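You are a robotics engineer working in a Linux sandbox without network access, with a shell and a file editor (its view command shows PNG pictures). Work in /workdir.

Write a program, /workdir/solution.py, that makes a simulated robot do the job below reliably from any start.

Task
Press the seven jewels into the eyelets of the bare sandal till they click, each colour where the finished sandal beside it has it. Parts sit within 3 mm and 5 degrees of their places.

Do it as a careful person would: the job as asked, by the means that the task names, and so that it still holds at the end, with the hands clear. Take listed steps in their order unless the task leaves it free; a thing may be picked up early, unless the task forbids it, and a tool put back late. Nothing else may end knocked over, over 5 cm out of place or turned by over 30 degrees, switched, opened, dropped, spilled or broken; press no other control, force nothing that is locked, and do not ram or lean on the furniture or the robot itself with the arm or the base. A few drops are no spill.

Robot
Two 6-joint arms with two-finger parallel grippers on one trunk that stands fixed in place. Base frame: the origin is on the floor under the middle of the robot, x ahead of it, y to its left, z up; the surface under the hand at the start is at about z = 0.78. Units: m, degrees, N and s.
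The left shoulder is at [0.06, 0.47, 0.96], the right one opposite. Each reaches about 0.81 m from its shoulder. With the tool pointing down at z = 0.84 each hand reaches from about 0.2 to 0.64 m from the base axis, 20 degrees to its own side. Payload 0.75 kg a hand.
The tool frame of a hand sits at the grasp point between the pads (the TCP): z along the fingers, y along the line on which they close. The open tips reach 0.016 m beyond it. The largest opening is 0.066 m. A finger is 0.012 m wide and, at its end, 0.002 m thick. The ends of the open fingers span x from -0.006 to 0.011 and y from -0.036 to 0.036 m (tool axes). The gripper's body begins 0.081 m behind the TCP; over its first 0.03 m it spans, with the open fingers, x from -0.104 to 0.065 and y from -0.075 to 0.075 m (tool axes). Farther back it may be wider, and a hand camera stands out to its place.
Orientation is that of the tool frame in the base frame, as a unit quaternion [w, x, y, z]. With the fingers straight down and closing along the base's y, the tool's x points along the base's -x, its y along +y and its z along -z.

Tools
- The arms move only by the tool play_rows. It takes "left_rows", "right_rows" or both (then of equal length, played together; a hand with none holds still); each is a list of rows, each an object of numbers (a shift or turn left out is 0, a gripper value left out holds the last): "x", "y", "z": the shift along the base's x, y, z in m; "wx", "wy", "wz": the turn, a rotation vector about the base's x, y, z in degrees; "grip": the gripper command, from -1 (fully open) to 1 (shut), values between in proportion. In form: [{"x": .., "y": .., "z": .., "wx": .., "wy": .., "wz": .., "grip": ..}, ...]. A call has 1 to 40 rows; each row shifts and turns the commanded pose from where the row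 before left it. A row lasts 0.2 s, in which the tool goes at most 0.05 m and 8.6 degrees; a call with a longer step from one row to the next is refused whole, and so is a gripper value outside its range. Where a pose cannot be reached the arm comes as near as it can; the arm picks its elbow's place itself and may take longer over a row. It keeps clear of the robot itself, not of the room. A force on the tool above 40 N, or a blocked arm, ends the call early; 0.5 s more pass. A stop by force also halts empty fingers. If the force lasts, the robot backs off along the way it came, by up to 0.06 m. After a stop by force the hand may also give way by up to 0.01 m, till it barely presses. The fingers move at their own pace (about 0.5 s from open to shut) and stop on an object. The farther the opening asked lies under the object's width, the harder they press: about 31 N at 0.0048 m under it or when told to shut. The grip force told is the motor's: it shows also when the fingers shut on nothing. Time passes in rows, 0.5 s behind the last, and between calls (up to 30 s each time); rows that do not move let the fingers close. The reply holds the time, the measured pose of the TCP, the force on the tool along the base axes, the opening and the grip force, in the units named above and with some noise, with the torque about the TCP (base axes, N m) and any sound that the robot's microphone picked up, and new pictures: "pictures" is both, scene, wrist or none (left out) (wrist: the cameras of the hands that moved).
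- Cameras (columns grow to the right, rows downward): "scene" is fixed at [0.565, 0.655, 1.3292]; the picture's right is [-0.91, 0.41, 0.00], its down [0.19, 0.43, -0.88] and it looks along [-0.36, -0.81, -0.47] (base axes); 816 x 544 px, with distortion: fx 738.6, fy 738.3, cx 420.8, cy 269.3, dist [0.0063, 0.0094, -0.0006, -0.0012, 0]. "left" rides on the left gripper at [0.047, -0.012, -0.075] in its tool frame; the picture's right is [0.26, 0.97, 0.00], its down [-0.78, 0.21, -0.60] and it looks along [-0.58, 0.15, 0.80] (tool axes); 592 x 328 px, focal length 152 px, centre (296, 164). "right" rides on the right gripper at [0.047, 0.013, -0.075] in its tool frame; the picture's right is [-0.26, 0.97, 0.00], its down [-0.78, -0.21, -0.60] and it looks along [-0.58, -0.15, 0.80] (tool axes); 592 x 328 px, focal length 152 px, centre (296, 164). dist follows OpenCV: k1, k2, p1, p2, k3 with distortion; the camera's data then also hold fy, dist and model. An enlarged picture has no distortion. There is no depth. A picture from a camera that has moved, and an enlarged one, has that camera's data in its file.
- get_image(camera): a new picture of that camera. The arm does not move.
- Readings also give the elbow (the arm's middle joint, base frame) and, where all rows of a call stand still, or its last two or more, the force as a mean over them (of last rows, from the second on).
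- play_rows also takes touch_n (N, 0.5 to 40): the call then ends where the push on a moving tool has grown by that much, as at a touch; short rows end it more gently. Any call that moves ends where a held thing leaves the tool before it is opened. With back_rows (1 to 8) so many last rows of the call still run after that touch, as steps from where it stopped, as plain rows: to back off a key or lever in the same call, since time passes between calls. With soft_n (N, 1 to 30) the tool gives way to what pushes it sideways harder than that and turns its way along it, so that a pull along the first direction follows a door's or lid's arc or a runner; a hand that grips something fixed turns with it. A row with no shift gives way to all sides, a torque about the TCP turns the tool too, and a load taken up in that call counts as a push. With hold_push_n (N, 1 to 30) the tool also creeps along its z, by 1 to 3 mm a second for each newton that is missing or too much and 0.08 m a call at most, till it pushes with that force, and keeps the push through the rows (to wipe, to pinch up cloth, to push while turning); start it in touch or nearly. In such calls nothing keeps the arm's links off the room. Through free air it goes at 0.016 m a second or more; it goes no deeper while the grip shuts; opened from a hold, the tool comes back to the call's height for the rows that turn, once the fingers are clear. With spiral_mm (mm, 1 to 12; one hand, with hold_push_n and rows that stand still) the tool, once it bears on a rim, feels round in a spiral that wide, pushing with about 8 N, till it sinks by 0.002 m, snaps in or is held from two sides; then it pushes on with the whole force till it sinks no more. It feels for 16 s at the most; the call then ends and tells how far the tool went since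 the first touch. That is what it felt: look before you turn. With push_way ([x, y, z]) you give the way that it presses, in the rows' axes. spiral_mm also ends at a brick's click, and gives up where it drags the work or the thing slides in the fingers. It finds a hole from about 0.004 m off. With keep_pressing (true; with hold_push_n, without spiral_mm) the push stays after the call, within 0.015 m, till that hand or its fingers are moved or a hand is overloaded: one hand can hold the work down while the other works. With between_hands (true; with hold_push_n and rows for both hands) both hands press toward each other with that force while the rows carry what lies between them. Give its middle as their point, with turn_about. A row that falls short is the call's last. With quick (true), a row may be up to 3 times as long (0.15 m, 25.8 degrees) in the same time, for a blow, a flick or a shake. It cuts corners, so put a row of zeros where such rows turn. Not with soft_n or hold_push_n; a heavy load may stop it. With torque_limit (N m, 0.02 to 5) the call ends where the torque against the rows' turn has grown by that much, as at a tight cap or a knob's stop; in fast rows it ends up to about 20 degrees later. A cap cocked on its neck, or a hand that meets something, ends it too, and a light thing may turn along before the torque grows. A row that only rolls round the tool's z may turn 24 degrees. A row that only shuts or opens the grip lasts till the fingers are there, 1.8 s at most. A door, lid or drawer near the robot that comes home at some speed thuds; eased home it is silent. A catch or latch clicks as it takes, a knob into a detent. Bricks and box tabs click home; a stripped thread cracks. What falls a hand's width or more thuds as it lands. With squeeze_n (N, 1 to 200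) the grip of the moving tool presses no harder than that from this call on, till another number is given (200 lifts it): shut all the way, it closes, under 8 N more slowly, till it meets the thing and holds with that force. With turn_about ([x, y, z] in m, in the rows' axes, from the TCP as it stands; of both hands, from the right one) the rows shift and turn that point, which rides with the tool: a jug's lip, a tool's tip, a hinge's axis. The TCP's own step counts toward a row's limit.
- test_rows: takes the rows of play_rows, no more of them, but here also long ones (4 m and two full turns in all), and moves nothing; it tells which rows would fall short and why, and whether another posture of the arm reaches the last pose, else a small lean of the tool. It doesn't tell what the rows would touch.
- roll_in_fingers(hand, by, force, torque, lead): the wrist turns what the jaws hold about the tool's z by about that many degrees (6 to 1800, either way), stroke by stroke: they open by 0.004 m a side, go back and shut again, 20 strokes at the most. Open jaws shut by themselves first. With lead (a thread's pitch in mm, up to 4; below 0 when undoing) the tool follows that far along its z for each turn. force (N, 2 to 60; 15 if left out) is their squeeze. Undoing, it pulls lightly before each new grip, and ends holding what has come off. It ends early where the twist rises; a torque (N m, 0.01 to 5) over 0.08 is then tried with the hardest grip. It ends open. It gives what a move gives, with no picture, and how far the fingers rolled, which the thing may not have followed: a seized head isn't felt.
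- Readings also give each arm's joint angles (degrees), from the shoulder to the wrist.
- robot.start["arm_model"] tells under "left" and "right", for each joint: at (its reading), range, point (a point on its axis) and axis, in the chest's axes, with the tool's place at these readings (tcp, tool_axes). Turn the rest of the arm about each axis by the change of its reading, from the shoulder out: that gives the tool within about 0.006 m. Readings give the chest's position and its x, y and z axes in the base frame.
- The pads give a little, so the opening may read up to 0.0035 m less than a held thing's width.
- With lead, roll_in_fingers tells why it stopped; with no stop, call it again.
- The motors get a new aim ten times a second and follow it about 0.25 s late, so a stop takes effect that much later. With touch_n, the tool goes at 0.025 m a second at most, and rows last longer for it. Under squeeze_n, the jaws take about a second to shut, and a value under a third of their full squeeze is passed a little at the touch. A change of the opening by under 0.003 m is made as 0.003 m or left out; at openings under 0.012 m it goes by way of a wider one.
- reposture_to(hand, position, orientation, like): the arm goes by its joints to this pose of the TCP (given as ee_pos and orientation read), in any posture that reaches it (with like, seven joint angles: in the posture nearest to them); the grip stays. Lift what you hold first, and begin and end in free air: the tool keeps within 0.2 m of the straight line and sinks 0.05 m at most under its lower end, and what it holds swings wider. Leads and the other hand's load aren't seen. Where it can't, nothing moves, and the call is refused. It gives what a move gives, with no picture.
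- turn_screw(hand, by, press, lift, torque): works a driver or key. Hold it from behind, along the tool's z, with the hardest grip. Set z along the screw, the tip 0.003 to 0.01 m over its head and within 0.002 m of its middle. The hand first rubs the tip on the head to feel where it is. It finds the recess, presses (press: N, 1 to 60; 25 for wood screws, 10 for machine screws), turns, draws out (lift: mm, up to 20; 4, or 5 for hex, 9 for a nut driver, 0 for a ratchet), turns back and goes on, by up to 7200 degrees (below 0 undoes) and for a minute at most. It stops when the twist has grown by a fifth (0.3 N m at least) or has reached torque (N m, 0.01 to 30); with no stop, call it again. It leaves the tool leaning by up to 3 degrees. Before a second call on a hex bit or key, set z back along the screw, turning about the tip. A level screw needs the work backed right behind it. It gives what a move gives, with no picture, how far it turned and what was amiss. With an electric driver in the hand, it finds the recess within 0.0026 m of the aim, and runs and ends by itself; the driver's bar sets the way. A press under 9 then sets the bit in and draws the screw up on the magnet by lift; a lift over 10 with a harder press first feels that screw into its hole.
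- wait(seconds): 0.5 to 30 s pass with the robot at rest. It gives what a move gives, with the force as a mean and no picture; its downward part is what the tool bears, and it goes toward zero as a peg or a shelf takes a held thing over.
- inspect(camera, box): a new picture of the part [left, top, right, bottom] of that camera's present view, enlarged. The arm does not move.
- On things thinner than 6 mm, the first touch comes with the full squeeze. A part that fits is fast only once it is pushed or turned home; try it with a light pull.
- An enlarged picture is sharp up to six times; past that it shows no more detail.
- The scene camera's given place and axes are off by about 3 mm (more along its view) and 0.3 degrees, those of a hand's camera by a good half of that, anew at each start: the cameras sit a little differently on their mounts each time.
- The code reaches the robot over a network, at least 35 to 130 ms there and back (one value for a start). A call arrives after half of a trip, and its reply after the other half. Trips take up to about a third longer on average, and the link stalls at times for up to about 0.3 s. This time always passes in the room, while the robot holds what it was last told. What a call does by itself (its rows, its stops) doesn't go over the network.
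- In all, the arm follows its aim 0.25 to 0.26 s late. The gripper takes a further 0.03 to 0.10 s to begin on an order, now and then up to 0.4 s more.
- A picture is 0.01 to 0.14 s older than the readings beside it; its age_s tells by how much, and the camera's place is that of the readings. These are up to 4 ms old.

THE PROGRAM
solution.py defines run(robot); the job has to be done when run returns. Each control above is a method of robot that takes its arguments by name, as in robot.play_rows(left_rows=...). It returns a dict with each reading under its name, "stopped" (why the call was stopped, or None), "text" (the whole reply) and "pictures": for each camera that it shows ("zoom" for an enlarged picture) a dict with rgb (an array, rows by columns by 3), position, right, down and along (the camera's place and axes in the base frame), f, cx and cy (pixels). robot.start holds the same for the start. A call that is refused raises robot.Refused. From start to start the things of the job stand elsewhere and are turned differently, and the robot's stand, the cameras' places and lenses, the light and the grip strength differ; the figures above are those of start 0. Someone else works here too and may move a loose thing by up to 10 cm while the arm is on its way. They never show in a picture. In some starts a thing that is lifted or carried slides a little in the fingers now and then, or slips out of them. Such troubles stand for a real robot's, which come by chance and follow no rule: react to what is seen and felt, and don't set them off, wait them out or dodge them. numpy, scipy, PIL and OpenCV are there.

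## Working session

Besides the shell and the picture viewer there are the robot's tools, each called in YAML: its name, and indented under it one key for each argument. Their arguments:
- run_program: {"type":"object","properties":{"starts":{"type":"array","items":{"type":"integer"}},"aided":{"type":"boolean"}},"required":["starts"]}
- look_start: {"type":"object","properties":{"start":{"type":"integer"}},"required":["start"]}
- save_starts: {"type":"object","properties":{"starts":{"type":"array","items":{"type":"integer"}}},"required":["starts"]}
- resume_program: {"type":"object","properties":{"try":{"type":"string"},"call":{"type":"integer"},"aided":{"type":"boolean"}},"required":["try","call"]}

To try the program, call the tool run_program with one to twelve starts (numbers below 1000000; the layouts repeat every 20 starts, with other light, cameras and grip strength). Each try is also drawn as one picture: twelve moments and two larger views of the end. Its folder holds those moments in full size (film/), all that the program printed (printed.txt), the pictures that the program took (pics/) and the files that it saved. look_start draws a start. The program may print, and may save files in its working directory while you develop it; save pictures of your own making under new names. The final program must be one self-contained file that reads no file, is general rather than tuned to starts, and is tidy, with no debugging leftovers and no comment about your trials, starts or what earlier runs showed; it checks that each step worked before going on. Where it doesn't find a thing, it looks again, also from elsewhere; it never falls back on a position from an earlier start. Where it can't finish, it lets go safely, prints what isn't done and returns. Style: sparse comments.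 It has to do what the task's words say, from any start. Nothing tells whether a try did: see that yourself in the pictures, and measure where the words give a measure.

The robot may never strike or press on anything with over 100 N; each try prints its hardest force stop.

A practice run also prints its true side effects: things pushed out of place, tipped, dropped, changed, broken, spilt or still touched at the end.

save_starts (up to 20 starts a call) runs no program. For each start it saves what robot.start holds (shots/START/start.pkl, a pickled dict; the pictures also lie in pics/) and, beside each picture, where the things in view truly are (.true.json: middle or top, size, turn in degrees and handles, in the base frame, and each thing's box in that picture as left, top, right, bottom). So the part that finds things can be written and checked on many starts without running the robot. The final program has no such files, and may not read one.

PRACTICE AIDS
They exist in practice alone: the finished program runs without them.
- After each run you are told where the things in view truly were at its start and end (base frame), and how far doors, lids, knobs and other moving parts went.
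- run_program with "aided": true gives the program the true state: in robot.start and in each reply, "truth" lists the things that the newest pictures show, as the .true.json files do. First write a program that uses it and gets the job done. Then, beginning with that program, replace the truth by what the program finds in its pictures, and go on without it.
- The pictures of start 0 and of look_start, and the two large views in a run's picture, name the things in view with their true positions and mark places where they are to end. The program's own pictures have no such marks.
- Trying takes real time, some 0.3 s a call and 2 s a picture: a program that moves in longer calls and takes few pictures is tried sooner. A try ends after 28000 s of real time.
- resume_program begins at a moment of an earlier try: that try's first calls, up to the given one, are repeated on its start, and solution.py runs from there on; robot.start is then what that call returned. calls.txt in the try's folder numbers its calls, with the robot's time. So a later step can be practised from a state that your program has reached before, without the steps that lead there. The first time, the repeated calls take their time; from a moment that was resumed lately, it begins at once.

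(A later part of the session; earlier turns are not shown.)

```bash
cd /workdir && cat src/e_tboard.py src/f_hand.py src/g_plan.py
```

```text
# ---------------------------------------------------------------- the board

class Block:
    """A flat thing with rounded corners; its frame lies in the middle of its top."""

    def __init__(self, pose, half, radius, margin=0.0):
        self.pose, self.half, self.radius, self.margin = pose, np.array(half), radius, margin

    def beside(self, points):
        d = np.abs(self.pose.inv()(points)[..., :2]) - self.half + self.radius
        return np.linalg.norm(np.maximum(d, 0), axis=-1) + np.minimum(d.max(-1), 0) - self.radius

    def clearance(self, points):
        return np.maximum(self.beside(points) - self.margin, self.pose.inv()(points)[..., 2] - MM)

    def placed(self, pose):
        return Block(pose * self.pose, self.half, self.radius, self.margin)

    def sides(self, pitch):
        parts = []
        for x, y, R in ((*self.half, 0), (*self.half[::-1], 90), (*self.half, 180), (*self.half[::-1], 270)):
            ends = (self.pose * Pose(about(UP, R)))([(x, self.radius - y, 0), (x, y - self.radius, 0)])
            parts.append(line(*ends, int(2 * y / pitch)))
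        return parts


BOARD = Block(Pose(), (0.125, 0.23), 2 * MM)
RACK = Block(Pose(p=(-0.02, -0.165, 0.012)), (0.082, 0.042), 4 * MM)
HOLES = np.array([(x, y, 0) for x in (-0.06, -0.02, 0.02) for y in (-0.022, 0.022)] + [(0.06, 0, 0)])
SAMPLE_ON_BOARD = Pose(p=(0.062, 0.12, 0.058))
TABLE_TOP = Block(Pose(p=(0, 0, -0.012)), (9, 9), 0)
SANDAL = [Block(Pose(p=(0, -0.052, INSOLE_HEIGHT - STRAP_HEIGHT)), (0.036, 0.126), 0.034, 7 * MM),
          Block(Pose(p=(0, 0.005, INSOLE_HEIGHT - STRAP_HEIGHT)), (0.052, 0.07), 0.04, 5 * MM),
          Block(Pose(), (0.048, 0.045), 0.01, 5 * MM)]
BOARD_LINES = joined(BOARD.sides(3 * MM) + RACK.sides(2 * MM) + [circle(h, 2.7 * MM, 12) for h in RACK.pose(HOLES)])


def fit_board(view, guess, within, swing, lean):
    """The board's pose, sought that far round the guess and turned by up to swing degrees, and how well it fits."""
    pixel = 0.008 * max(view.pose.p[2] - TABLE, 0.15)
    middle = view.on_level(view.size / 2, guess.p[2])
    reach, side = int(within / pixel), int(0.16 / pixel) * 2
    corner = middle[:2] - pixel * (side / 2 + reach)
    X, T, _ = BOARD_LINES
    levels = {z: edge_sectors(*view.plan(guess.p[2] + z, corner, pixel, (side + 2 * reach,) * 2)) for z in set(X[:, 2])}
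    levels = {z: [cv2.GaussianBlur(edges - 0.25, (0, 0), 1.2) for edges in sectors] for z, sectors in levels.items()}
    options = []
    for yaw in range(-swing, swing + 1, 2):
        pose = guess * RACK.pose * Pose(about(UP, yaw)) * RACK.pose.inv()
        pixels = ((pose(X)[:, :2] - corner) / pixel).astype(int) - reach
        score = np.zeros((2 * reach, 2 * reach), np.float32)
        for (u, v), sector, z in zip(pixels, sector_of(T @ pose.R.T), X[:, 2]):
            if 0 <= min(u, v) and max(u, v) < side:
                score += levels[z][sector][v:v + 2 * reach, u:u + 2 * reach]
        _, best, _, at = cv2.minMaxLoc(score)
        options.append((best, pose.shifted(np.r_[(np.array(at) - reach) * pixel, 0])))
    pose = max(options, key=lambda option: option[0])[1]
    return fit_outline(view, lambda eye: BOARD_LINES, pose, [0.01] * 3 + [lean] * 3, [8, 6, 5, 4, 3, 2, 2])


def lowest(jewel):
    """Height of what the jewel lies on, or of the rim of the hole that it stands in."""
    if angle(jewel.z, UP) < 25:
        return jewel.p[2] - HALF_CUP
    return jewel.p[2] - extent(-jewel.z[2])


def blocks_round(jewel, eye, blocks):
    """The blocks that rise above a jewel's ground, moved along the line of sight till it rests on that ground."""
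    sight, places = unit(jewel.p - eye), []
    for ground in blocks:
        depth = (jewel.p[2] - lowest(jewel) - ground.pose.inv()(jewel.p)[2]) / (sight @ ground.pose.z)
        place = jewel.p + depth * sight
        higher = [block for block in blocks if ground.pose.inv()(block.pose.p)[2] > 3 * MM]
        amiss = max([0.0, ground.beside(place)] + [4 * MM - block.beside(place) for block in higher])
        places.append((abs(depth) + 6 * amiss, jewel.p - place, higher))
    _, shift, higher = min(places, key=lambda item: item[0])
    return [block.placed(Pose(p=shift)) for block in higher]


# ---------------------------------------------------------------- hands

TIP = 15.5 * MM
PAD = 3.5 * MM
WAY_IN = np.array([0.15, 0, 1])
BODY = MM * np.array([(x, s * y, z) for s in (-1, 1) for x, y, z in
                      ((-104, 30, -81), (-104, 30, -120), (65, 35, -72), (-30, 75, -81), (30, 75, -81))])
PIN, CUP = "pin", "cup"
GRIP_WIDTH = {PIN: (1.8 * MM, 5.8 * MM), CUP: (11 * MM, 20 * MM)}
GOOD_FIT = 0.52


def finger_corners(opening, sign, back):
    """Corners of a finger's cross-section that far behind its tip, in the tool's frame."""
    inner, outer = sign * opening / 2, sign * (opening / 2 + 1.5 * MM + 0.415 * back)
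    near, far = 9.6 * MM + 0.206 * back, -0.6 * MM - 0.116 * back
    return np.array([(far, inner, TIP - back), (near, inner, TIP - back), (near, outer, TIP - back), (far, outer, TIP - back)])


def finger_parts(opening, eye):
    parts = []
    for sign in (-1, 1):
        tip, root = finger_corners(opening, sign, 0), finger_corners(opening, sign, 0.022)
        parts.append(joined([line(tip[2], root[2], 25), line(tip[0], tip[1], 14), line(tip[0], root[0], 20)]))
    return parts


@functools.lru_cache(maxsize=None)
def finger_points(opening):
    """Points that the fingertips pass on their way in, and points of the fingers higher up."""
    def section(back):
        corners = np.array([finger_corners(opening, sign, back) for sign in (-1, 1)])
        return np.vstack([*corners, *(corners + np.roll(corners, 1, axis=1)) / 2])

    return (np.vstack([section(0) - back * MM * WAY_IN for back in (0, 3, 6, 10, 16)]),
            np.vstack([section(back * MM) for back in (3, 6, 10, 15, 22, 32, 45)]))


class Grasp:
    """Where a jewel with this axis is to sit in the tool's frame, and the opening that leaves it so much play."""

    def __init__(self, part, axis, play, shift=(0, 0, 0)):
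        R = frame_along(axis)
        if part == PIN:
            width, place = 5 * MM, np.array([4.5 * MM, 0, TIP - 5.2 * MM])
            place += axis * (3 * MM - cup_gap(Pose(R, place)))
        else:
            width = extent(axis[1]) + extent(-axis[1])
            place = np.array([PAD, width / 2 - extent(axis[1]), TIP - 1.5 * MM - 3 * MM * norm(axis[:2])])
        self.part, self.local, self.opening = part, Pose(R, place + shift), round(width + play, 4)

    def tool(self, jewel, R, back=0.0):
        """The tool's pose nearest to the orientation R, that far short of the grasp."""
        R = turn_onto(R @ self.local.z, jewel.z) @ R
        return Pose(R, jewel.p - R @ (self.local.p + back * WAY_IN))

    def misfit(self, local, grounded):
        """Fingers that stand on the ground are as deep as they can be, so a little more depth is not missed."""
        miss = local.p - self.local.p
        miss[2] -= grounded * np.clip(miss[2], 0, 1.5 * MM)
        along, leeway = miss @ self.local.z, (1.8 if self.part == PIN else 1.3) * MM
        return max(abs(along) / leeway, norm(miss - along * self.local.z) / 2.2e-3, angle(local.z, self.local.z) / 8)


def cup_gap(local):
    """Distance from fingers that close round the pin to the underside of the cup."""
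    corners = np.vstack([finger_corners(0, 1, back)[:2] for back in (0, 0.013)])
    return ((local.p - corners) @ local.z).min() - HALF_CUP


class Hand(Arm):
    """An arm with its fingers and its camera."""

    def __init__(self, robot, side, sounds):
        super().__init__(robot, side, sounds)
        picture = robot.start["pictures"][side]
        self.given = self.pose.inv() * pose_of_picture(picture)
        self.mount = self.given
        self.wide = View(picture["rgb"], picture["f"], (picture["cx"], picture["cy"]), self.given)
        self.rest = Pose(DOWN, (0.33, np.copysign(0.33, self.chain.shoulder[1]), TABLE + 0.2))
        self.held = None

    def look(self, place, radius):
        """A picture that shows a ball of this radius round place as large as it can."""
        wide, local = self.wide, self.pose.inv()(place)
        R = frame_along(local - wide.pose.p)
        uv = wide.project(local + circle(0, radius, 12)[0] @ R.T)
        half = np.clip((np.ptp(uv, axis=0) / wide.size).max(), 1 / 6, 0.99) * wide.size / 2
        middle = np.clip((uv.min(0) + uv.max(0)) / 2, half, wide.size - half)
        reply = self.robot.inspect(camera=self.side, box=[int(round(b)) for b in np.r_[middle - half, middle + half]])
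        self.hear(reply)
        picture = reply["pictures"]["zoom"]
        tool = self.plumbed(pose_of_picture(picture) * self.given.inv())
        view = View(picture["rgb"], picture["f"], (picture["cx"], picture["cy"]), tool * self.mount)
        view.tool = tool
        for sign in (-1, 1):
            view.hide(tool(np.vstack([finger_corners(self.width + MM, sign, back) for back in (0, 0.065)])))
        return view

    def plumb(self, view, thing):
        """Learns the hand's lean from a thing that stands level, and sets the view and the thing right."""
        R = turn_onto(thing.z, UP)
        self.lean += turn_of(R) @ self.plane(self.pose)
        fix = Pose(R, self.pose.p - R @ self.pose.p)
        self.pose, view.tool, view.pose = fix * self.pose, fix * view.tool, fix * view.pose
        return fix * thing

    def calibrate(self):
        """Finds where the camera sits relative to the open fingertips."""
        self.open_to(FULL_OPENING)
        for step in ((0, 0, 0), (0.06, 0, 0), (-0.03, 0, 0.05), (-0.08, 0, 0)):
            self.move(self.rest.shifted(step))
            view = self.look(self.pose([PAD, 0, TIP - 0.006]), 0.026)
            view.hidden[:] = 0
            spread = np.array([0.004] * 3 + [1e-4] * 3)
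            fingers, fit = fit_parts(view, functools.partial(finger_parts, FULL_OPENING), view.tool, 0.005, spread)
            if fit > 0.55:
                self.mount = fingers.inv() * view.pose
                return

    def open_to(self, opening):
        self.held = None
        self.play([], grip=1 - 2 * opening / FULL_OPENING, rest=2, squeeze_n=200)

    def holds(self, part):
        return self.held is not None and GRIP_WIDTH[part][0] < self.width < GRIP_WIDTH[part][1]

    def over(self, place, distance, slant=0.13):
        """The most upright pose from which the camera sees place ahead of the fingers."""
        local = np.array([self.given.p[0] - slant * (distance - self.given.p[2]), 0, distance])
        across = cross(place - self.chain.shoulder, UP)
        poses = [Pose(R, place - R @ local) for R in (about(across, tilt) @ DOWN for tilt in range(0, 60, 8))]
        costs = [0.4 * self.strain(pose) + angle(pose.z, -UP) for pose in poses]
        if min(costs) == np.inf:
            raise Failed(f"the {self.side} hand does not reach there")
        return poses[int(np.argmin(costs))]

    def see(self, place, within, axis=None, cone=35):
        """The jewel near place; looks a second time, more widely, before it gives up."""
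        for within, axis in ((within, axis), (max(1.5 * within, 0.015), None)):
            view = self.look(place, within + 0.014)
            jewel = find_jewel(view, place, within, axis, cone)
            if jewel and jewel.score > GOOD_FIT:
                jewel.local = view.tool.inv() * jewel.pose
                return jewel
        raise Failed("the jewel is not where it was")

    def see_held(self):
        guess = self.pose * self.held
        jewel = self.see(guess.p, 0.006, guess.z)
        self.held = jewel.local
        return jewel

    def take(self, jewel, grasp, R):
        """Closes in on the jewel, picture by picture, and grips it."""
        planned = jewel.z
        self.open_to(grasp.opening)
        for back, within, pace in ((0.04, 0.018, 0.025), (0.02, 0.008, 0.008), (0.007, 0.005, 0.004)):
            for _ in range(3 if back == 0.02 else 1):
                self.move(grasp.tool(jewel, R, back), pace)
                found = self.see(jewel.p, within, jewel.z)
                jewel = found.pose
                if angle(jewel.z, planned) > 25:
                    raise Failed("the jewel lies otherwise than it seemed")
                if norm((found.local.p - grasp.local.p - back * WAY_IN)[:2]) < 1.3 * MM:
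                    break
        for leeway in (1.0, 1.0, 1.1, 1.2, 1.3, 1.5):
            goal = grasp.tool(jewel, R)
            self.move(goal, pace=0.003)
            blocked = self.force[2] > 9 or (goal.p - self.pose.p) @ goal.z > 4.5 * MM
            found = self.see(jewel.p, 0.005, jewel.z)
            jewel = found.pose
            if grasp.misfit(found.local, blocked) < leeway:
                break
            if blocked:
                raise Failed("something is in the fingers' way")
        else:
            raise Failed("the fingers do not get round the jewel")
        self.held = self.snug_up(found, grasp).local if grasp.part == PIN else found.local
        for squeeze in (6, 200):
            self.play([], grip=1, rest=4, squeeze_n=squeeze)
            if not self.holds(grasp.part):
                self.open_to(grasp.opening)
                raise Failed("the fingers did not close on the jewel")

    def snug_up(self, found, grasp):
        """With the fingers nearly shut round the pin, moves them up to the cup, so that they get all of the pin."""
        self.play([], grip=1 - 2 * 8 * MM / FULL_OPENING, rest=3, squeeze_n=6)
        for _ in range(4):
            gap = cup_gap(found.local)
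            if gap < 1.9 * MM:
                break
            miss = (found.local.p - grasp.local.p) * [1, 0, 1]
            miss += found.local.z * (gap - 0.9 * MM - miss @ found.local.z)
            self.shift(self.pose.R @ miss, pace=0.004)
            found = self.see(found.pose.p, 0.005, found.pose.z)
        return found


# ---------------------------------------------------------------- planning

# Between two hands at a wider angle than this, the grippers' bodies come too near the work.
WIDEST_PITCH = 126


def awkwardness(tool, jewel, straps):
    """Cost of a tool's pose at a jewel by its lean and by how near its body comes to things."""
    tilt, skew = angle(tool.z, -UP), abs(90 - angle(tool.R[:, 1], UP))
    body = tool(BODY)
    room = body[:, 2].min() - max(jewel.p[2], TABLE + 0.012)
    for strap in straps:
        near = np.linalg.norm((body - strap.p)[:, :2], axis=1) < 0.1
        room = min([room, *(body[near, 2] - strap.p[2] - 0.02)])
    if tilt > 46 or skew > 32 or room < 0.012:
        return np.inf
    return 0.8 * tilt + skew + max(0.0, 0.035 - room) / MM


def cheapest(hand, options):
    """Of options (cost, tool pose, ...), the best once the arm's strain is counted in."""
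    best = (np.inf,)
    for cost, tool, *more in sorted(options, key=lambda option: option[0]):
        if cost >= best[0]:
            break
        cost += hand.strain(tool)
        if cost < best[0]:
            best = (cost, tool, *more)
    return best


def tightness(tool, opening, blocks, room):
    """Cost of the fingers coming nearer to the blocks than room, in mm."""
    tips, higher = (min([np.inf] + [block.clearance(tool(points)).min() for block in blocks]) / MM
                    for points in finger_points(opening))
    return 10 * max(0, room - tips) + 8 * max(0, room - 2 - higher) + 60 * (tips < 0.5 or higher < -1.5)


def ways_to_grasp(jewel):
    """Part, cost and tool orientation. At pitch 0 the fingers come along the jewel's axis from the stone's side.

    Only a grasp from the side at the pin lets the other hand take the cup; the others serve to lay the jewel anew."""
    frame = frame_along(jewel.z, UP)
    for spin in range(0, 360, 10):
        for pitch in range(88, 181, 7):
            cost = max(0.8 * (pitch - 102), 1.2 * (102 - pitch)) if pitch < WIDEST_PITCH else 30 + 0.3 * pitch
            yield PIN, cost, frame @ about(UP, spin) @ about(LEFT, pitch - 180)
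        for pitch in range(-138, 139, 6):
            cost = 70 + 3 * max(0, abs(abs(pitch) - 90) - 42) + 5 * (pitch < 0)
            yield CUP, cost, frame @ about(UP, spin) @ about(LEFT, pitch - 180)
        for tilt in (-15, 0, 15):
            R = about(UP, spin) @ about(LEFT, tilt) @ DOWN
            skew = np.arcsin(min(abs(jewel.z @ R[:, 1]), 1))
            if skew > 0.25:
                yield CUP, 90 + 20 * np.sin(2 * skew), R


def variants(part):
    """Cost, play and shift in mm, for the plain grasp and for those in tight places."""
    if part == PIN:
        return [(0, 10, 0 * LEFT), (4, 6, 0 * LEFT), (8, 6, 1.5 * LEFT), (8, 6, -1.5 * LEFT)]
    return [(0, 8, 0 * AHEAD)] + [(5 + 2 * abs(x), 5.5, x * AHEAD) for x in (0, 3, -3)]


def plan_grasp(hand, jewel, parts, blocks, straps, tried):
    """Cost, tool pose and grasp; after each miss the fingers get more room and come another way."""
    options = []
    blocks = [block for block in blocks if block.beside(jewel.p) < 0.06]
    for part, cost, R in ways_to_grasp(jewel):
        if part not in parts or R[2, 2] > -0.68 or abs(R[2, 1]) > 0.54:
            continue
        cost += sum(25 * (part == used) * (1 + (angle(R[:, 0], x) < 40)) for used, x in tried)
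        for extra, play, shift in variants(part):
            plain = Grasp(part, jewel.z @ R, play * MM, shift * MM)
            tips = plain.tool(jewel, R)(finger_points(plain.opening)[0])
            lift = max(0.0, lowest(jewel) + 0.8 * MM - tips[:, 2].min())
            grasp = Grasp(part, jewel.z @ R, play * MM, shift * MM - lift * R[2])
            tool = grasp.tool(jewel, R)
            tight = tightness(tool, grasp.opening, blocks, 3.5 + 1.5 * min(len(tried), 3))
            if lift < 3.5 * MM:
                options.append((cost + extra + tight + 4 * lift / MM + awkwardness(tool, jewel, straps), tool, grasp))
            if tight == 0:
                break
    return cheapest(hand, options)


def plan_laying(hand, spot, straps):
    """Cost and tool pose for laying the held jewel on its side, as flat as the hand's body allows."""
    across = LEFT if abs(hand.held.z[1]) < 0.25 else cross(hand.held.z, UP)
    held = Pose(frame_along(hand.held.z, across) @ about(UP, 90), hand.held.p)
    outward = unit((spot - hand.chain.shoulder) * [1, 1, 0])
    options = []
    for yaw, tilt, spin in itertools.product(range(0, 360, 20), range(0, 181, 5), (0, 180)):
        jewel = Pose(about(UP, yaw) @ about(LEFT, tilt) @ about(UP, spin), spot)
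        tool = jewel * held.inv()
        if tool.z[2] < -0.68:
            options.append((awkwardness(tool, jewel, straps) + 2 * abs(tilt - 90) + 4 * max(0, 78 - tilt) - 25 * tool.z @ outward, tool))
    return cheapest(hand, options)


def free_spot(views, hands, straps):
    """A place for a jewel with nothing round it, well on the table and within the hands' reach."""
    pixel, size = 2.5 * MM, (72, 240)
    corner = np.array([straps[0].p[0] - 0.04, -0.45])
    x, y = corner[:, None, None] + pixel * (np.mgrid[:size[1], :size[0]][::-1] + 0.5)
    costs = []
    for view in views:
        rgb, hidden = view.plan(TABLE + 0.006, corner, pixel / 2, (2 * size[0], 2 * size[1]))
        edges = np.where(hidden, 1, np.max(edge_sectors(rgb, hidden), axis=0)).astype(np.float32)
        edges = cv2.resize(edges ** 2, size, interpolation=cv2.INTER_AREA)
        costs.append(cv2.GaussianBlur(edges, (0, 0), 0.022 / pixel))
    cost = np.min(costs, axis=0) + 1.5 * np.maximum(0, straps[0].p[0] + 0.04 - x)
    for hand in hands:
        far = np.hypot(x - hand.chain.shoulder[0], y - hand.chain.shoulder[1])
        cost += 0.3 * np.maximum(0, far - 0.48) + 3 * np.maximum(0, far - 0.62)
    for strap in straps:
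        cost += np.hypot(x - strap.p[0], y - strap.p[1]) < 0.15
    best = np.unravel_index(cost.argmin(), cost.shape)
    return np.array([x[best], y[best], TABLE + 0.008])


def chroma(tone):
    light = np.log(np.asarray(tone) + 15)
    return light - light.mean()
```

```bash
cd /workdir && cat src/h_job.py src/z_run.py
```

```text
# ---------------------------------------------------------------- the job

PATIENCE, MOST_PRESSINGS = 40, 2
ASTRIDE = Pose(DOWN, (PAD + MM, 0, TIP + TOP - 0.6 * MM))


class Job:
    """The right hand lifts a jewel by its pin; the left takes it over by the cup and presses it in."""

    def __init__(self, robot):
        self.robot = robot
        self.sounds = []
        self.left, self.right = Hand(robot, "left", self.sounds), Hand(robot, "right", self.sounds)
        self.strap = self.sample = self.board = self.tones = None
        self.filled, self.clicked = list(NONE_SET), list(NONE_SET)
        self.pressings, self.miscoloured = [0] * len(EYELETS), []
        self.fast = self.fumbles = 0
        self.reviewed, self.in_doubt = False, False
        self.views, self.misses = [], []

    @property
    def straps(self):
        return [self.strap, self.sample]

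    # ------------------------------------------------------------ sandals

    def strap_view(self, strap, radius):
        view = self.left.look(strap.p, radius)
        if self.left.held is not None:
            cup = np.vstack([circle((0, 0, z), 8 * MM, 12)[0] for z in (-HALF_CUP, TOP)])
            view.plain = copy.copy(view)
            view.hidden = view.hidden.copy()
            view.hide((view.tool * self.left.held)(cup))
        return view

    def seek_strap(self, filled, near):
        """Looks from one place after another for a strap that has just these places filled."""
        hand = self.left
        height = 0.24 if hand.held is None else 0.13
        steps = [(0, 0), (0.09, 0), (0, -0.12), (0, 0.12), (-0.07, 0), (0.09, -0.12), (0.09, 0.12), (0, 0.24), (0, -0.24)]
        for step in steps:
            place = np.r_[near[:2] + step, TABLE + STRAP_HEIGHT]
            with contextlib.suppress(Failed):
                hand.travel(hand.over(place, height))
                wide = hand.look(place, 0.13)
                for guess in strap_guesses(wide, place, 0.2):
                    strap = self.confirm_strap(wide, guess, filled)
                    if strap:
                        return strap
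        raise NotFound("a sandal is not to be found")

    def confirm_strap(self, wide, guess, filled):
        toe = toe_ahead(wide, guess)
        if abs(toe) < 0.2:
            return None
        guess = guess * Pose(about(UP, 180 * (toe < 0)))
        view = self.strap_view(guess, 0.06)
        strap, fit = fit_strap(view, guess, filled, 0.012, 0.07)
        if fit < 0.52 or not view.sees(view.project(strap(EYELETS))).all() or angle(strap.z, UP) > 14:
            return None
        if self.tones is not None and norm((strap.p - self.sample.p)[:2]) < 0.05:
            return None
        unlike = sum(bare == full for bare, full in zip(bare_eyelets(view, strap), filled))
        return self.left.plumb(view, strap) if unlike <= 1 else None

    def study_sandals(self):
        self.strap = self.seek_strap(NONE_SET, np.array([0.4, 0.17]))
        self.sample = self.seek_strap(ALL_SET, self.strap.p + 0.08 * AHEAD)
        self.tones = stone_tones(self.left.look(self.sample.p, 0.05), self.sample)
        self.board = level(self.sample) * SAMPLE_ON_BOARD.inv()
        self.left.travel(self.left.rest)

    def track_strap(self, within):
        """Measures the strap anew, and with it the jewel in the hand."""
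        hand = self.left
        view = self.strap_view(self.strap, 0.04 + within / 2)
        strap, fit = fit_strap(view, self.strap, self.filled, within, 0.05 if within > 0.01 else 0.025)
        if within < 0.01:
            fit = support(view, lambda eye: joined(strap_parts(self.filled, eye)), strap, least=0.15)
        if fit < 0.5 or angle(strap.z, UP) > 14:
            return False
        if hand.held is not None:
            jewel = Jewel(view.plain, view.tool * hand.held, 0.002, 0.1)
            if jewel.score > 0.65:
                hand.held = view.tool.inv() * jewel.pose
            else:
                hand.see_held()
        self.strap = hand.plumb(view, strap) if within > 0.01 and fit > 0.7 else strap
        return True

    # ------------------------------------------------------------ loose jewels

    def seek_jewels(self):
        """Yields the loose jewels in sight, for one place to look from after another."""
        rack = self.board(RACK.pose.p)[:2]
        places = [np.array([x, y]) for x in (0.34, 0.48, 0.6) for y in np.arange(-0.5, 0.55, 0.17)]
        places.sort(key=lambda place: norm(place - rack))
        self.views = []
        for place in [rack + (0, -0.02), rack + (0.08, -0.05), rack + (0.03, 0.06)] + places:
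            place = np.r_[place, TABLE + 0.015]
            hand, other = (self.right, self.left) if place[1] < 0.06 else (self.left, self.right)
            try:
                self.withdraw(other)
                hand.open_to(FULL_OPENING)
                hand.travel(hand.over(place, 0.25))
            except Failed:
                continue
            view = hand.look(place, 0.11)
            self.views.append(view)
            board, fit = fit_board(view, level(self.board), 0.11, 10, 0.05)
            if fit > 0.62:
                self.board = hand.plumb(view, board) if fit > 0.85 else board
            jewels = []
            for spot in jewel_spots(view, place, 0.22, 12):
                if all(norm(spot[:2] - jewel.p[:2]) > 0.017 for jewel in jewels):
                    jewel = find_jewel(view, spot, 0.012)
                    if jewel and jewel.score > 0.48 and view.sees(view.project(jewel.pose.p), 6) and self.is_loose(jewel):
                        jewels.append(Pose(jewel.pose.R, view.on_level(view.project(jewel.pose.p), TABLE + 0.018)))
            yield view, jewels

    def is_loose(self, jewel):
        """Tells loose jewels from set ones and from eyelets, which look like jewels seen end-on."""
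        sight = jewel.pose.p - jewel.eye
        above = jewel.eye + sight * (TABLE + STRAP_HEIGHT - jewel.eye[2]) / sight[2]
        on_strap, on_sample = (norm((above - strap.p)[:2]) < 0.062 for strap in self.straps)
        toppled = max(abs(jewel.pose.z[2]), abs(jewel.pose.z @ unit(sight))) < 0.7 and jewel.score > 0.68
        return not on_sample and (toppled or not on_strap)

    def sandals(self):
        """The sandals' frames as the right hand finds them, by way of the board."""
        sample = self.board * SAMPLE_ON_BOARD
        return [sample * level(self.sample).inv() * level(self.strap), sample]

    def plan(self, hand, jewel, eye, neighbours):
        blocks = [block.placed(self.board) for block in (TABLE_TOP, BOARD, RACK)]
        blocks += [block.placed(strap) for block in SANDAL for strap in self.sandals()]
        blocks = blocks_round(jewel, eye, blocks)
        blocks += [Block(Pose(p=jewel.p + d + 0.008 * UP), (0.011, 0.011), 0.011) for d in neighbours]
        tried = [(part, x) for place, part, x in self.misses if norm((place - jewel.p)[:2]) < 0.025]
        return plan_grasp(hand, jewel, (PIN, CUP) if hand is self.right else (CUP,), blocks, self.straps, tried)

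    def fetch(self):
        """Takes up the easiest jewel; first those close to the sandal, as a knock on it loosens the set ones."""
        for view, jewels in self.seek_jewels():
            choices = []
            for jewel in jewels:
                neighbours = [other.p - jewel.p for other in jewels if 0 < norm(other.p - jewel.p) < 0.06]
                failures = sum(norm((place - jewel.p)[:2]) < 0.025 for place, _, _ in self.misses)
                urgent = failures < 3 and min(block.placed(self.sandals()[0]).beside(jewel.p) for block in SANDAL) < 0.035
                for hand in (self.right, self.left):
                    cost = self.plan(hand, jewel, view.pose.p, neighbours)[0] + 40 * failures + 60 * (hand is self.left)
                    cost -= 300 * urgent
                    if cost < np.inf and failures < 6:
                        choices.append((cost, hand, jewel, neighbours))
                        if cost < 130:
                            break
            if choices:
                return self.pick(*min(choices, key=lambda choice: choice[0])[1:])
        self.in_doubt = True
        del self.misses[::2]
        raise NotFound("no more jewels are to be found")

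    def pick(self, hand, jewel, neighbours):
        self.withdraw(self.left if hand is self.right else self.right)
        self.misses.append([jewel.p, None, UP])
        hand.open_to(FULL_OPENING)
        hand.travel(hand.over(jewel.p, 0.11, 0.36))
        found = hand.see(jewel.p, 0.028)
        jewel = found.pose
        if not self.is_loose(found):
            raise Failed("that is no loose jewel")
        board, fit = fit_board(hand.look(jewel.p, 0.1), level(self.board), 0.015, 2, 0.01)
        if fit > 0.62:
            self.board = board
        cost, *plan = self.plan(hand, jewel, found.eye, neighbours)
        if cost == np.inf:
            raise Failed("the jewel is out of reach")
        tool, grasp = plan
        self.misses[-1][1:] = grasp.part, tool.R[:, 0]
        hand.move(grasp.tool(jewel, tool.R, 0.09))
        hand.take(jewel, grasp, tool.R)
        hand.shift(0.012 * UP, pace=0.006)
        hand.shift(0.015 * UP)
        if not hand.holds(grasp.part):
            raise Failed("the jewel slipped out")
        self.misses.pop()
        self.fumbles = 0

    def lay(self, hand):
        """Lays the held jewel on its side where the right hand can take it by the pin."""
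        with contextlib.suppress(Failed):
            hand.see_held()
        spot = free_spot(self.views, {hand, self.right}, self.straps)
        cost, *plan = plan_laying(hand, spot, self.straps)
        if cost == np.inf:
            raise Failed("there is no way to lay the jewel down")
        self.withdraw(self.left if hand is self.right else self.right)
        hand.travel(plan[0].shifted(0.035 * UP))
        hand.touch_down(plan[0])
        hand.open_to(0.024)
        hand.play([], rest=3)
        hand.shift(0.02 * UP - 0.02 * hand.pose.z, pace=0.012)

    def hand_over(self):
        giver, taker = self.right, self.left
        self.fumbles += 1
        held = giver.see_held().local
        lean = angle(held.z, -UP) / 2
        if not 35 < lean < WIDEST_PITCH / 2:
            return self.lay(giver)
        drop = 0.075 * np.sin(np.radians(lean)) - 0.094 * np.cos(np.radians(lean))
        place = np.array([np.clip(self.strap.p[0] + 0.05, 0.36, 0.48), np.clip(self.strap.p[1] - 0.16, -0.04, 0.03),
                          TABLE + 0.13 + max(drop, 0.0)])
        R = about(AHEAD, lean) @ about(UP, -90) @ DOWN
        R = turn_onto(R @ held.z, about(AHEAD, -lean) @ UP) @ R
        self.withdraw(taker)
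        giver.travel(Pose(R, place - R @ held.p))
        jewel, R = giver.see_held().pose, about(AHEAD, -lean) @ DOWN
        if angle(jewel.z, -R[:, 2]) > 12:
            raise Failed("the jewel has turned in the fingers")
        grasp = Grasp(CUP, -UP, 12 * MM)
        taker.open_to(FULL_OPENING)
        taker.move(grasp.tool(jewel, R, 0.085).shifted(0.03 * R[:, 0]))
        jewel = taker.see(jewel.p, 0.035, jewel.z).pose
        taker.take(jewel, grasp, R)
        giver.open_to(0.016)
        giver.shift(-0.05 * giver.pose.z, pace=0.02)
        self.withdraw(giver)

    # ------------------------------------------------------------ setting

    def eyelets_like(self, tone):
        """The places where the sample has a stone of this tone, the likest first."""
        gaps = np.array([norm(chroma(tone) - chroma(other)) for other in self.tones])
        return [k for k in np.argsort(gaps) if norm(chroma(self.tones[k]) - chroma(self.tones[gaps.argmin()])) < 0.25]

    def above(self, k, local, height):
        """Tool pose that holds the local pose that high over its seat, the fingers closing along the sandal."""
        R = self.strap.R @ DOWN
        R = R if R[0, 0] < 0 else R @ about(UP, 180)
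        R = turn_onto(R @ local.z, self.strap.z) @ R
        return Pose(R, self.strap(EYELETS[k] + SEAT + height * UP) - R @ local.p)

    def offset(self, k):
        return self.strap.inv()(self.left.pose((self.left.held or ASTRIDE).p)) - EYELETS[k] - SEAT

    def come_over(self, k, local, height=0.06):
        hand = self.left
        self.withdraw(self.right)
        hand.travel(self.above(k, local, height))
        if not self.track_strap(0.025):
            self.strap = self.seek_strap(self.filled, self.strap.p)
            hand.travel(self.above(k, local, height))
            if not self.track_strap(0.025):
                raise Failed("the sandal is not where it was")

    def close_in(self, k, height, within):
        self.left.move(self.above(k, self.left.held or ASTRIDE, height), pace=0.015 if height > 0.012 else 0.005)
        if not self.track_strap(within):
            raise Failed("the sandal is not where it was")

    def line_up(self, k, height):
        """Hovers that high till it is right over the seat, then comes down on it."""
        for leeway in np.arange(0.6, 1.5, 0.1):
            self.close_in(k, height, 0.005)
            if norm(self.offset(k)[:2]) < leeway * MM:
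                break
        self.close_in(k, 0.0, 0.008)
        offset = self.offset(k)
        if offset[2] > 4.8 * MM or norm(offset[:2]) > 2.5 * MM:
            raise Failed("the hand came down beside the eyelet")

    def set_jewel(self):
        hand = self.left
        jewel = hand.see_held()
        free = [] if jewel.tone is None else [k for k in self.eyelets_like(jewel.tone) if not self.filled[k]]
        if not free or angle(hand.held.z, -UP) > 20:
            self.in_doubt = not free
            return self.lay(hand)
        k = free[0]
        self.come_over(k, hand.held)
        self.close_in(k, PIN_LENGTH + 0.018, 0.008)
        self.reviewed, self.in_doubt = False, True
        self.line_up(k, PIN_LENGTH + 0.004)
        self.press(k, (5, 9, 12, 15))
        hand.open_to(0.025)
        self.filled[k], self.pressings[k] = True, 0
        self.lift_off(k)

    def press(self, k, forces):
        self.left.press(forces)
        self.clicked[k] = "snap" in self.sounds

    def lift_off(self, k):
        self.left.shift(0.03 * self.strap.z, pace=0.015)
        self.in_doubt = not self.clicked[k]

    def count_clicks(self):
        """A pop does not tell which jewel came loose, so all are suspect till as many have clicked again."""
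        self.fast = max(0, self.fast + self.sounds.count("snap") - self.sounds.count("pop"))
        if "pop" in self.sounds:
            self.reviewed, self.in_doubt = False, True
        self.sounds.clear()
        if self.fast < sum(self.clicked):
            self.clicked, self.pressings = list(NONE_SET), [0] * len(EYELETS)
        elif self.fast == sum(self.filled) and not self.in_doubt:
            self.clicked = list(self.filled)

    def press_with_tips(self, k):
        """Presses with the fingertips astride the stone's top, where they cannot slip off."""
        hand = self.left
        self.pressings[k] += 1
        self.reviewed, self.in_doubt = False, True
        hand.open_to(0.01)
        self.come_over(k, ASTRIDE, 0.045)
        self.close_in(k, 0.015, 0.008)
        self.line_up(k, 0.006)
        self.press(k, range(5, 10 + 8 * self.pressings[k], 4))
        self.lift_off(k)

    def pull_out(self, k):
        hand = self.left
        grasp = Grasp(CUP, -UP, 9 * MM)
        self.reviewed, self.in_doubt = False, True
        hand.open_to(FULL_OPENING)
        self.come_over(k, grasp.local)
        jewel = hand.see(self.strap(EYELETS[k] + SEAT), 0.006, self.strap.z).pose
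        hand.take(jewel, grasp, hand.pose.R)
        self.filled[k] = self.clicked[k] = False
        self.miscoloured = []
        hand.shift(0.02 * self.strap.z, pace=0.004)

    def review(self):
        """Looks which eyelets hold a jewel, and whether each stands upright and has the sample's colour."""
        hand = self.left
        hand.open_to(FULL_OPENING)
        self.come_over(0, Pose(DOWN, (0.03, 0, TIP)), 0.07)
        view = hand.look(self.strap.p, 0.05)
        for k, bare in enumerate(bare_eyelets(view, self.strap)):
            jewel = Jewel(view, self.strap * Pose(p=EYELETS[k] + SEAT), 0.002, 0.15)
            self.filled[k] = not bare and jewel.fit > 0.45 and angle(jewel.pose.z, self.strap.z) < 25
            self.clicked[k] = self.clicked[k] and self.filled[k]
        tones = stone_tones(view, self.strap)
        self.miscoloured = [k for k, tone in enumerate(tones) if self.filled[k] and k not in self.eyelets_like(tone)]
        if self.fast > sum(self.filled):
            self.fast = sum(self.clicked)
        self.reviewed, self.in_doubt = True, False

    # ------------------------------------------------------------ course of the work

    def withdraw(self, hand):
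        if norm(hand.pose.p - hand.rest.p) > 0.03:
            hand.travel(hand.rest)

    def back_off(self):
        """After a step that did not work: the hands go back the way they came, keeping what they hold."""
        for hand in (self.left, self.right):
            with contextlib.suppress(Failed, self.robot.Refused):
                if not (hand.holds(PIN) or hand.holds(CUP)):
                    hand.held = None
                if norm(hand.pose.p - hand.rest.p) > 0.03 and (hand.held is None or hand.pose.p[2] < TABLE + 0.1):
                    hand.shift(-0.04 * hand.pose.z, pace=0.015)

    def step(self):
        unfastened = [k for k in np.argsort(self.pressings, kind="stable") if self.filled[k] and not self.clicked[k]]
        for hand in (self.left, self.right):
            if not (hand.holds(PIN) or hand.holds(CUP)):
                hand.held = None
        if self.tones is None:
            self.study_sandals()
        elif self.left.holds(CUP):
            self.set_jewel()
        elif self.right.holds(PIN) and self.fumbles < 3:
            self.hand_over()
        elif self.right.held is not None:
            self.lay(self.right)
        elif self.in_doubt or (all(self.clicked) and not self.reviewed):
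            self.review()
        elif self.miscoloured:
            self.pull_out(self.miscoloured[0])
        elif not unfastened:
            self.fetch()
        elif self.pressings[unfastened[0]] < MOST_PRESSINGS:
            self.press_with_tips(unfastened[0])
        else:
            self.pull_out(unfastened[0])

    def work(self):
        for hand in (self.left, self.right):
            with contextlib.suppress(Failed):
                hand.calibrate()
        patience, best, trouble = PATIENCE, 0, "the steps do not lead on"
        while patience > 0 and not (all(self.clicked) and self.reviewed and not self.miscoloured):
            patience -= 1
            try:
                self.step()
            except (Failed, self.robot.Refused) as failure:
                trouble = failure
                patience -= 10 if isinstance(failure, NotFound) else 1
                self.back_off()
            self.count_clicks()
            if sum(self.clicked) > best:
                patience, best = PATIENCE, sum(self.clicked)
        self.finish(trouble)

    def finish(self, trouble):
        for hand in (self.left, self.right):
            with contextlib.suppress(Failed, self.robot.Refused):
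                if hand.holds(PIN) or hand.holds(CUP):
                    self.lay(hand)
            with contextlib.suppress(Failed, self.robot.Refused):
                self.withdraw(hand)
        open_places = [name for k, name in enumerate(PLACES) if not self.clicked[k] or k in self.miscoloured]
        if open_places:
            print(f"Not done: no jewel of the right colour has clicked in at {', '.join(open_places)}; {trouble}.")
        elif not self.reviewed:
            print(f"All seven jewels have clicked in, but the last look at them is not done; {trouble}.")
        else:
            print("All seven jewels have clicked in and match the sample.")


def run(robot):
    Job(robot).work()
```

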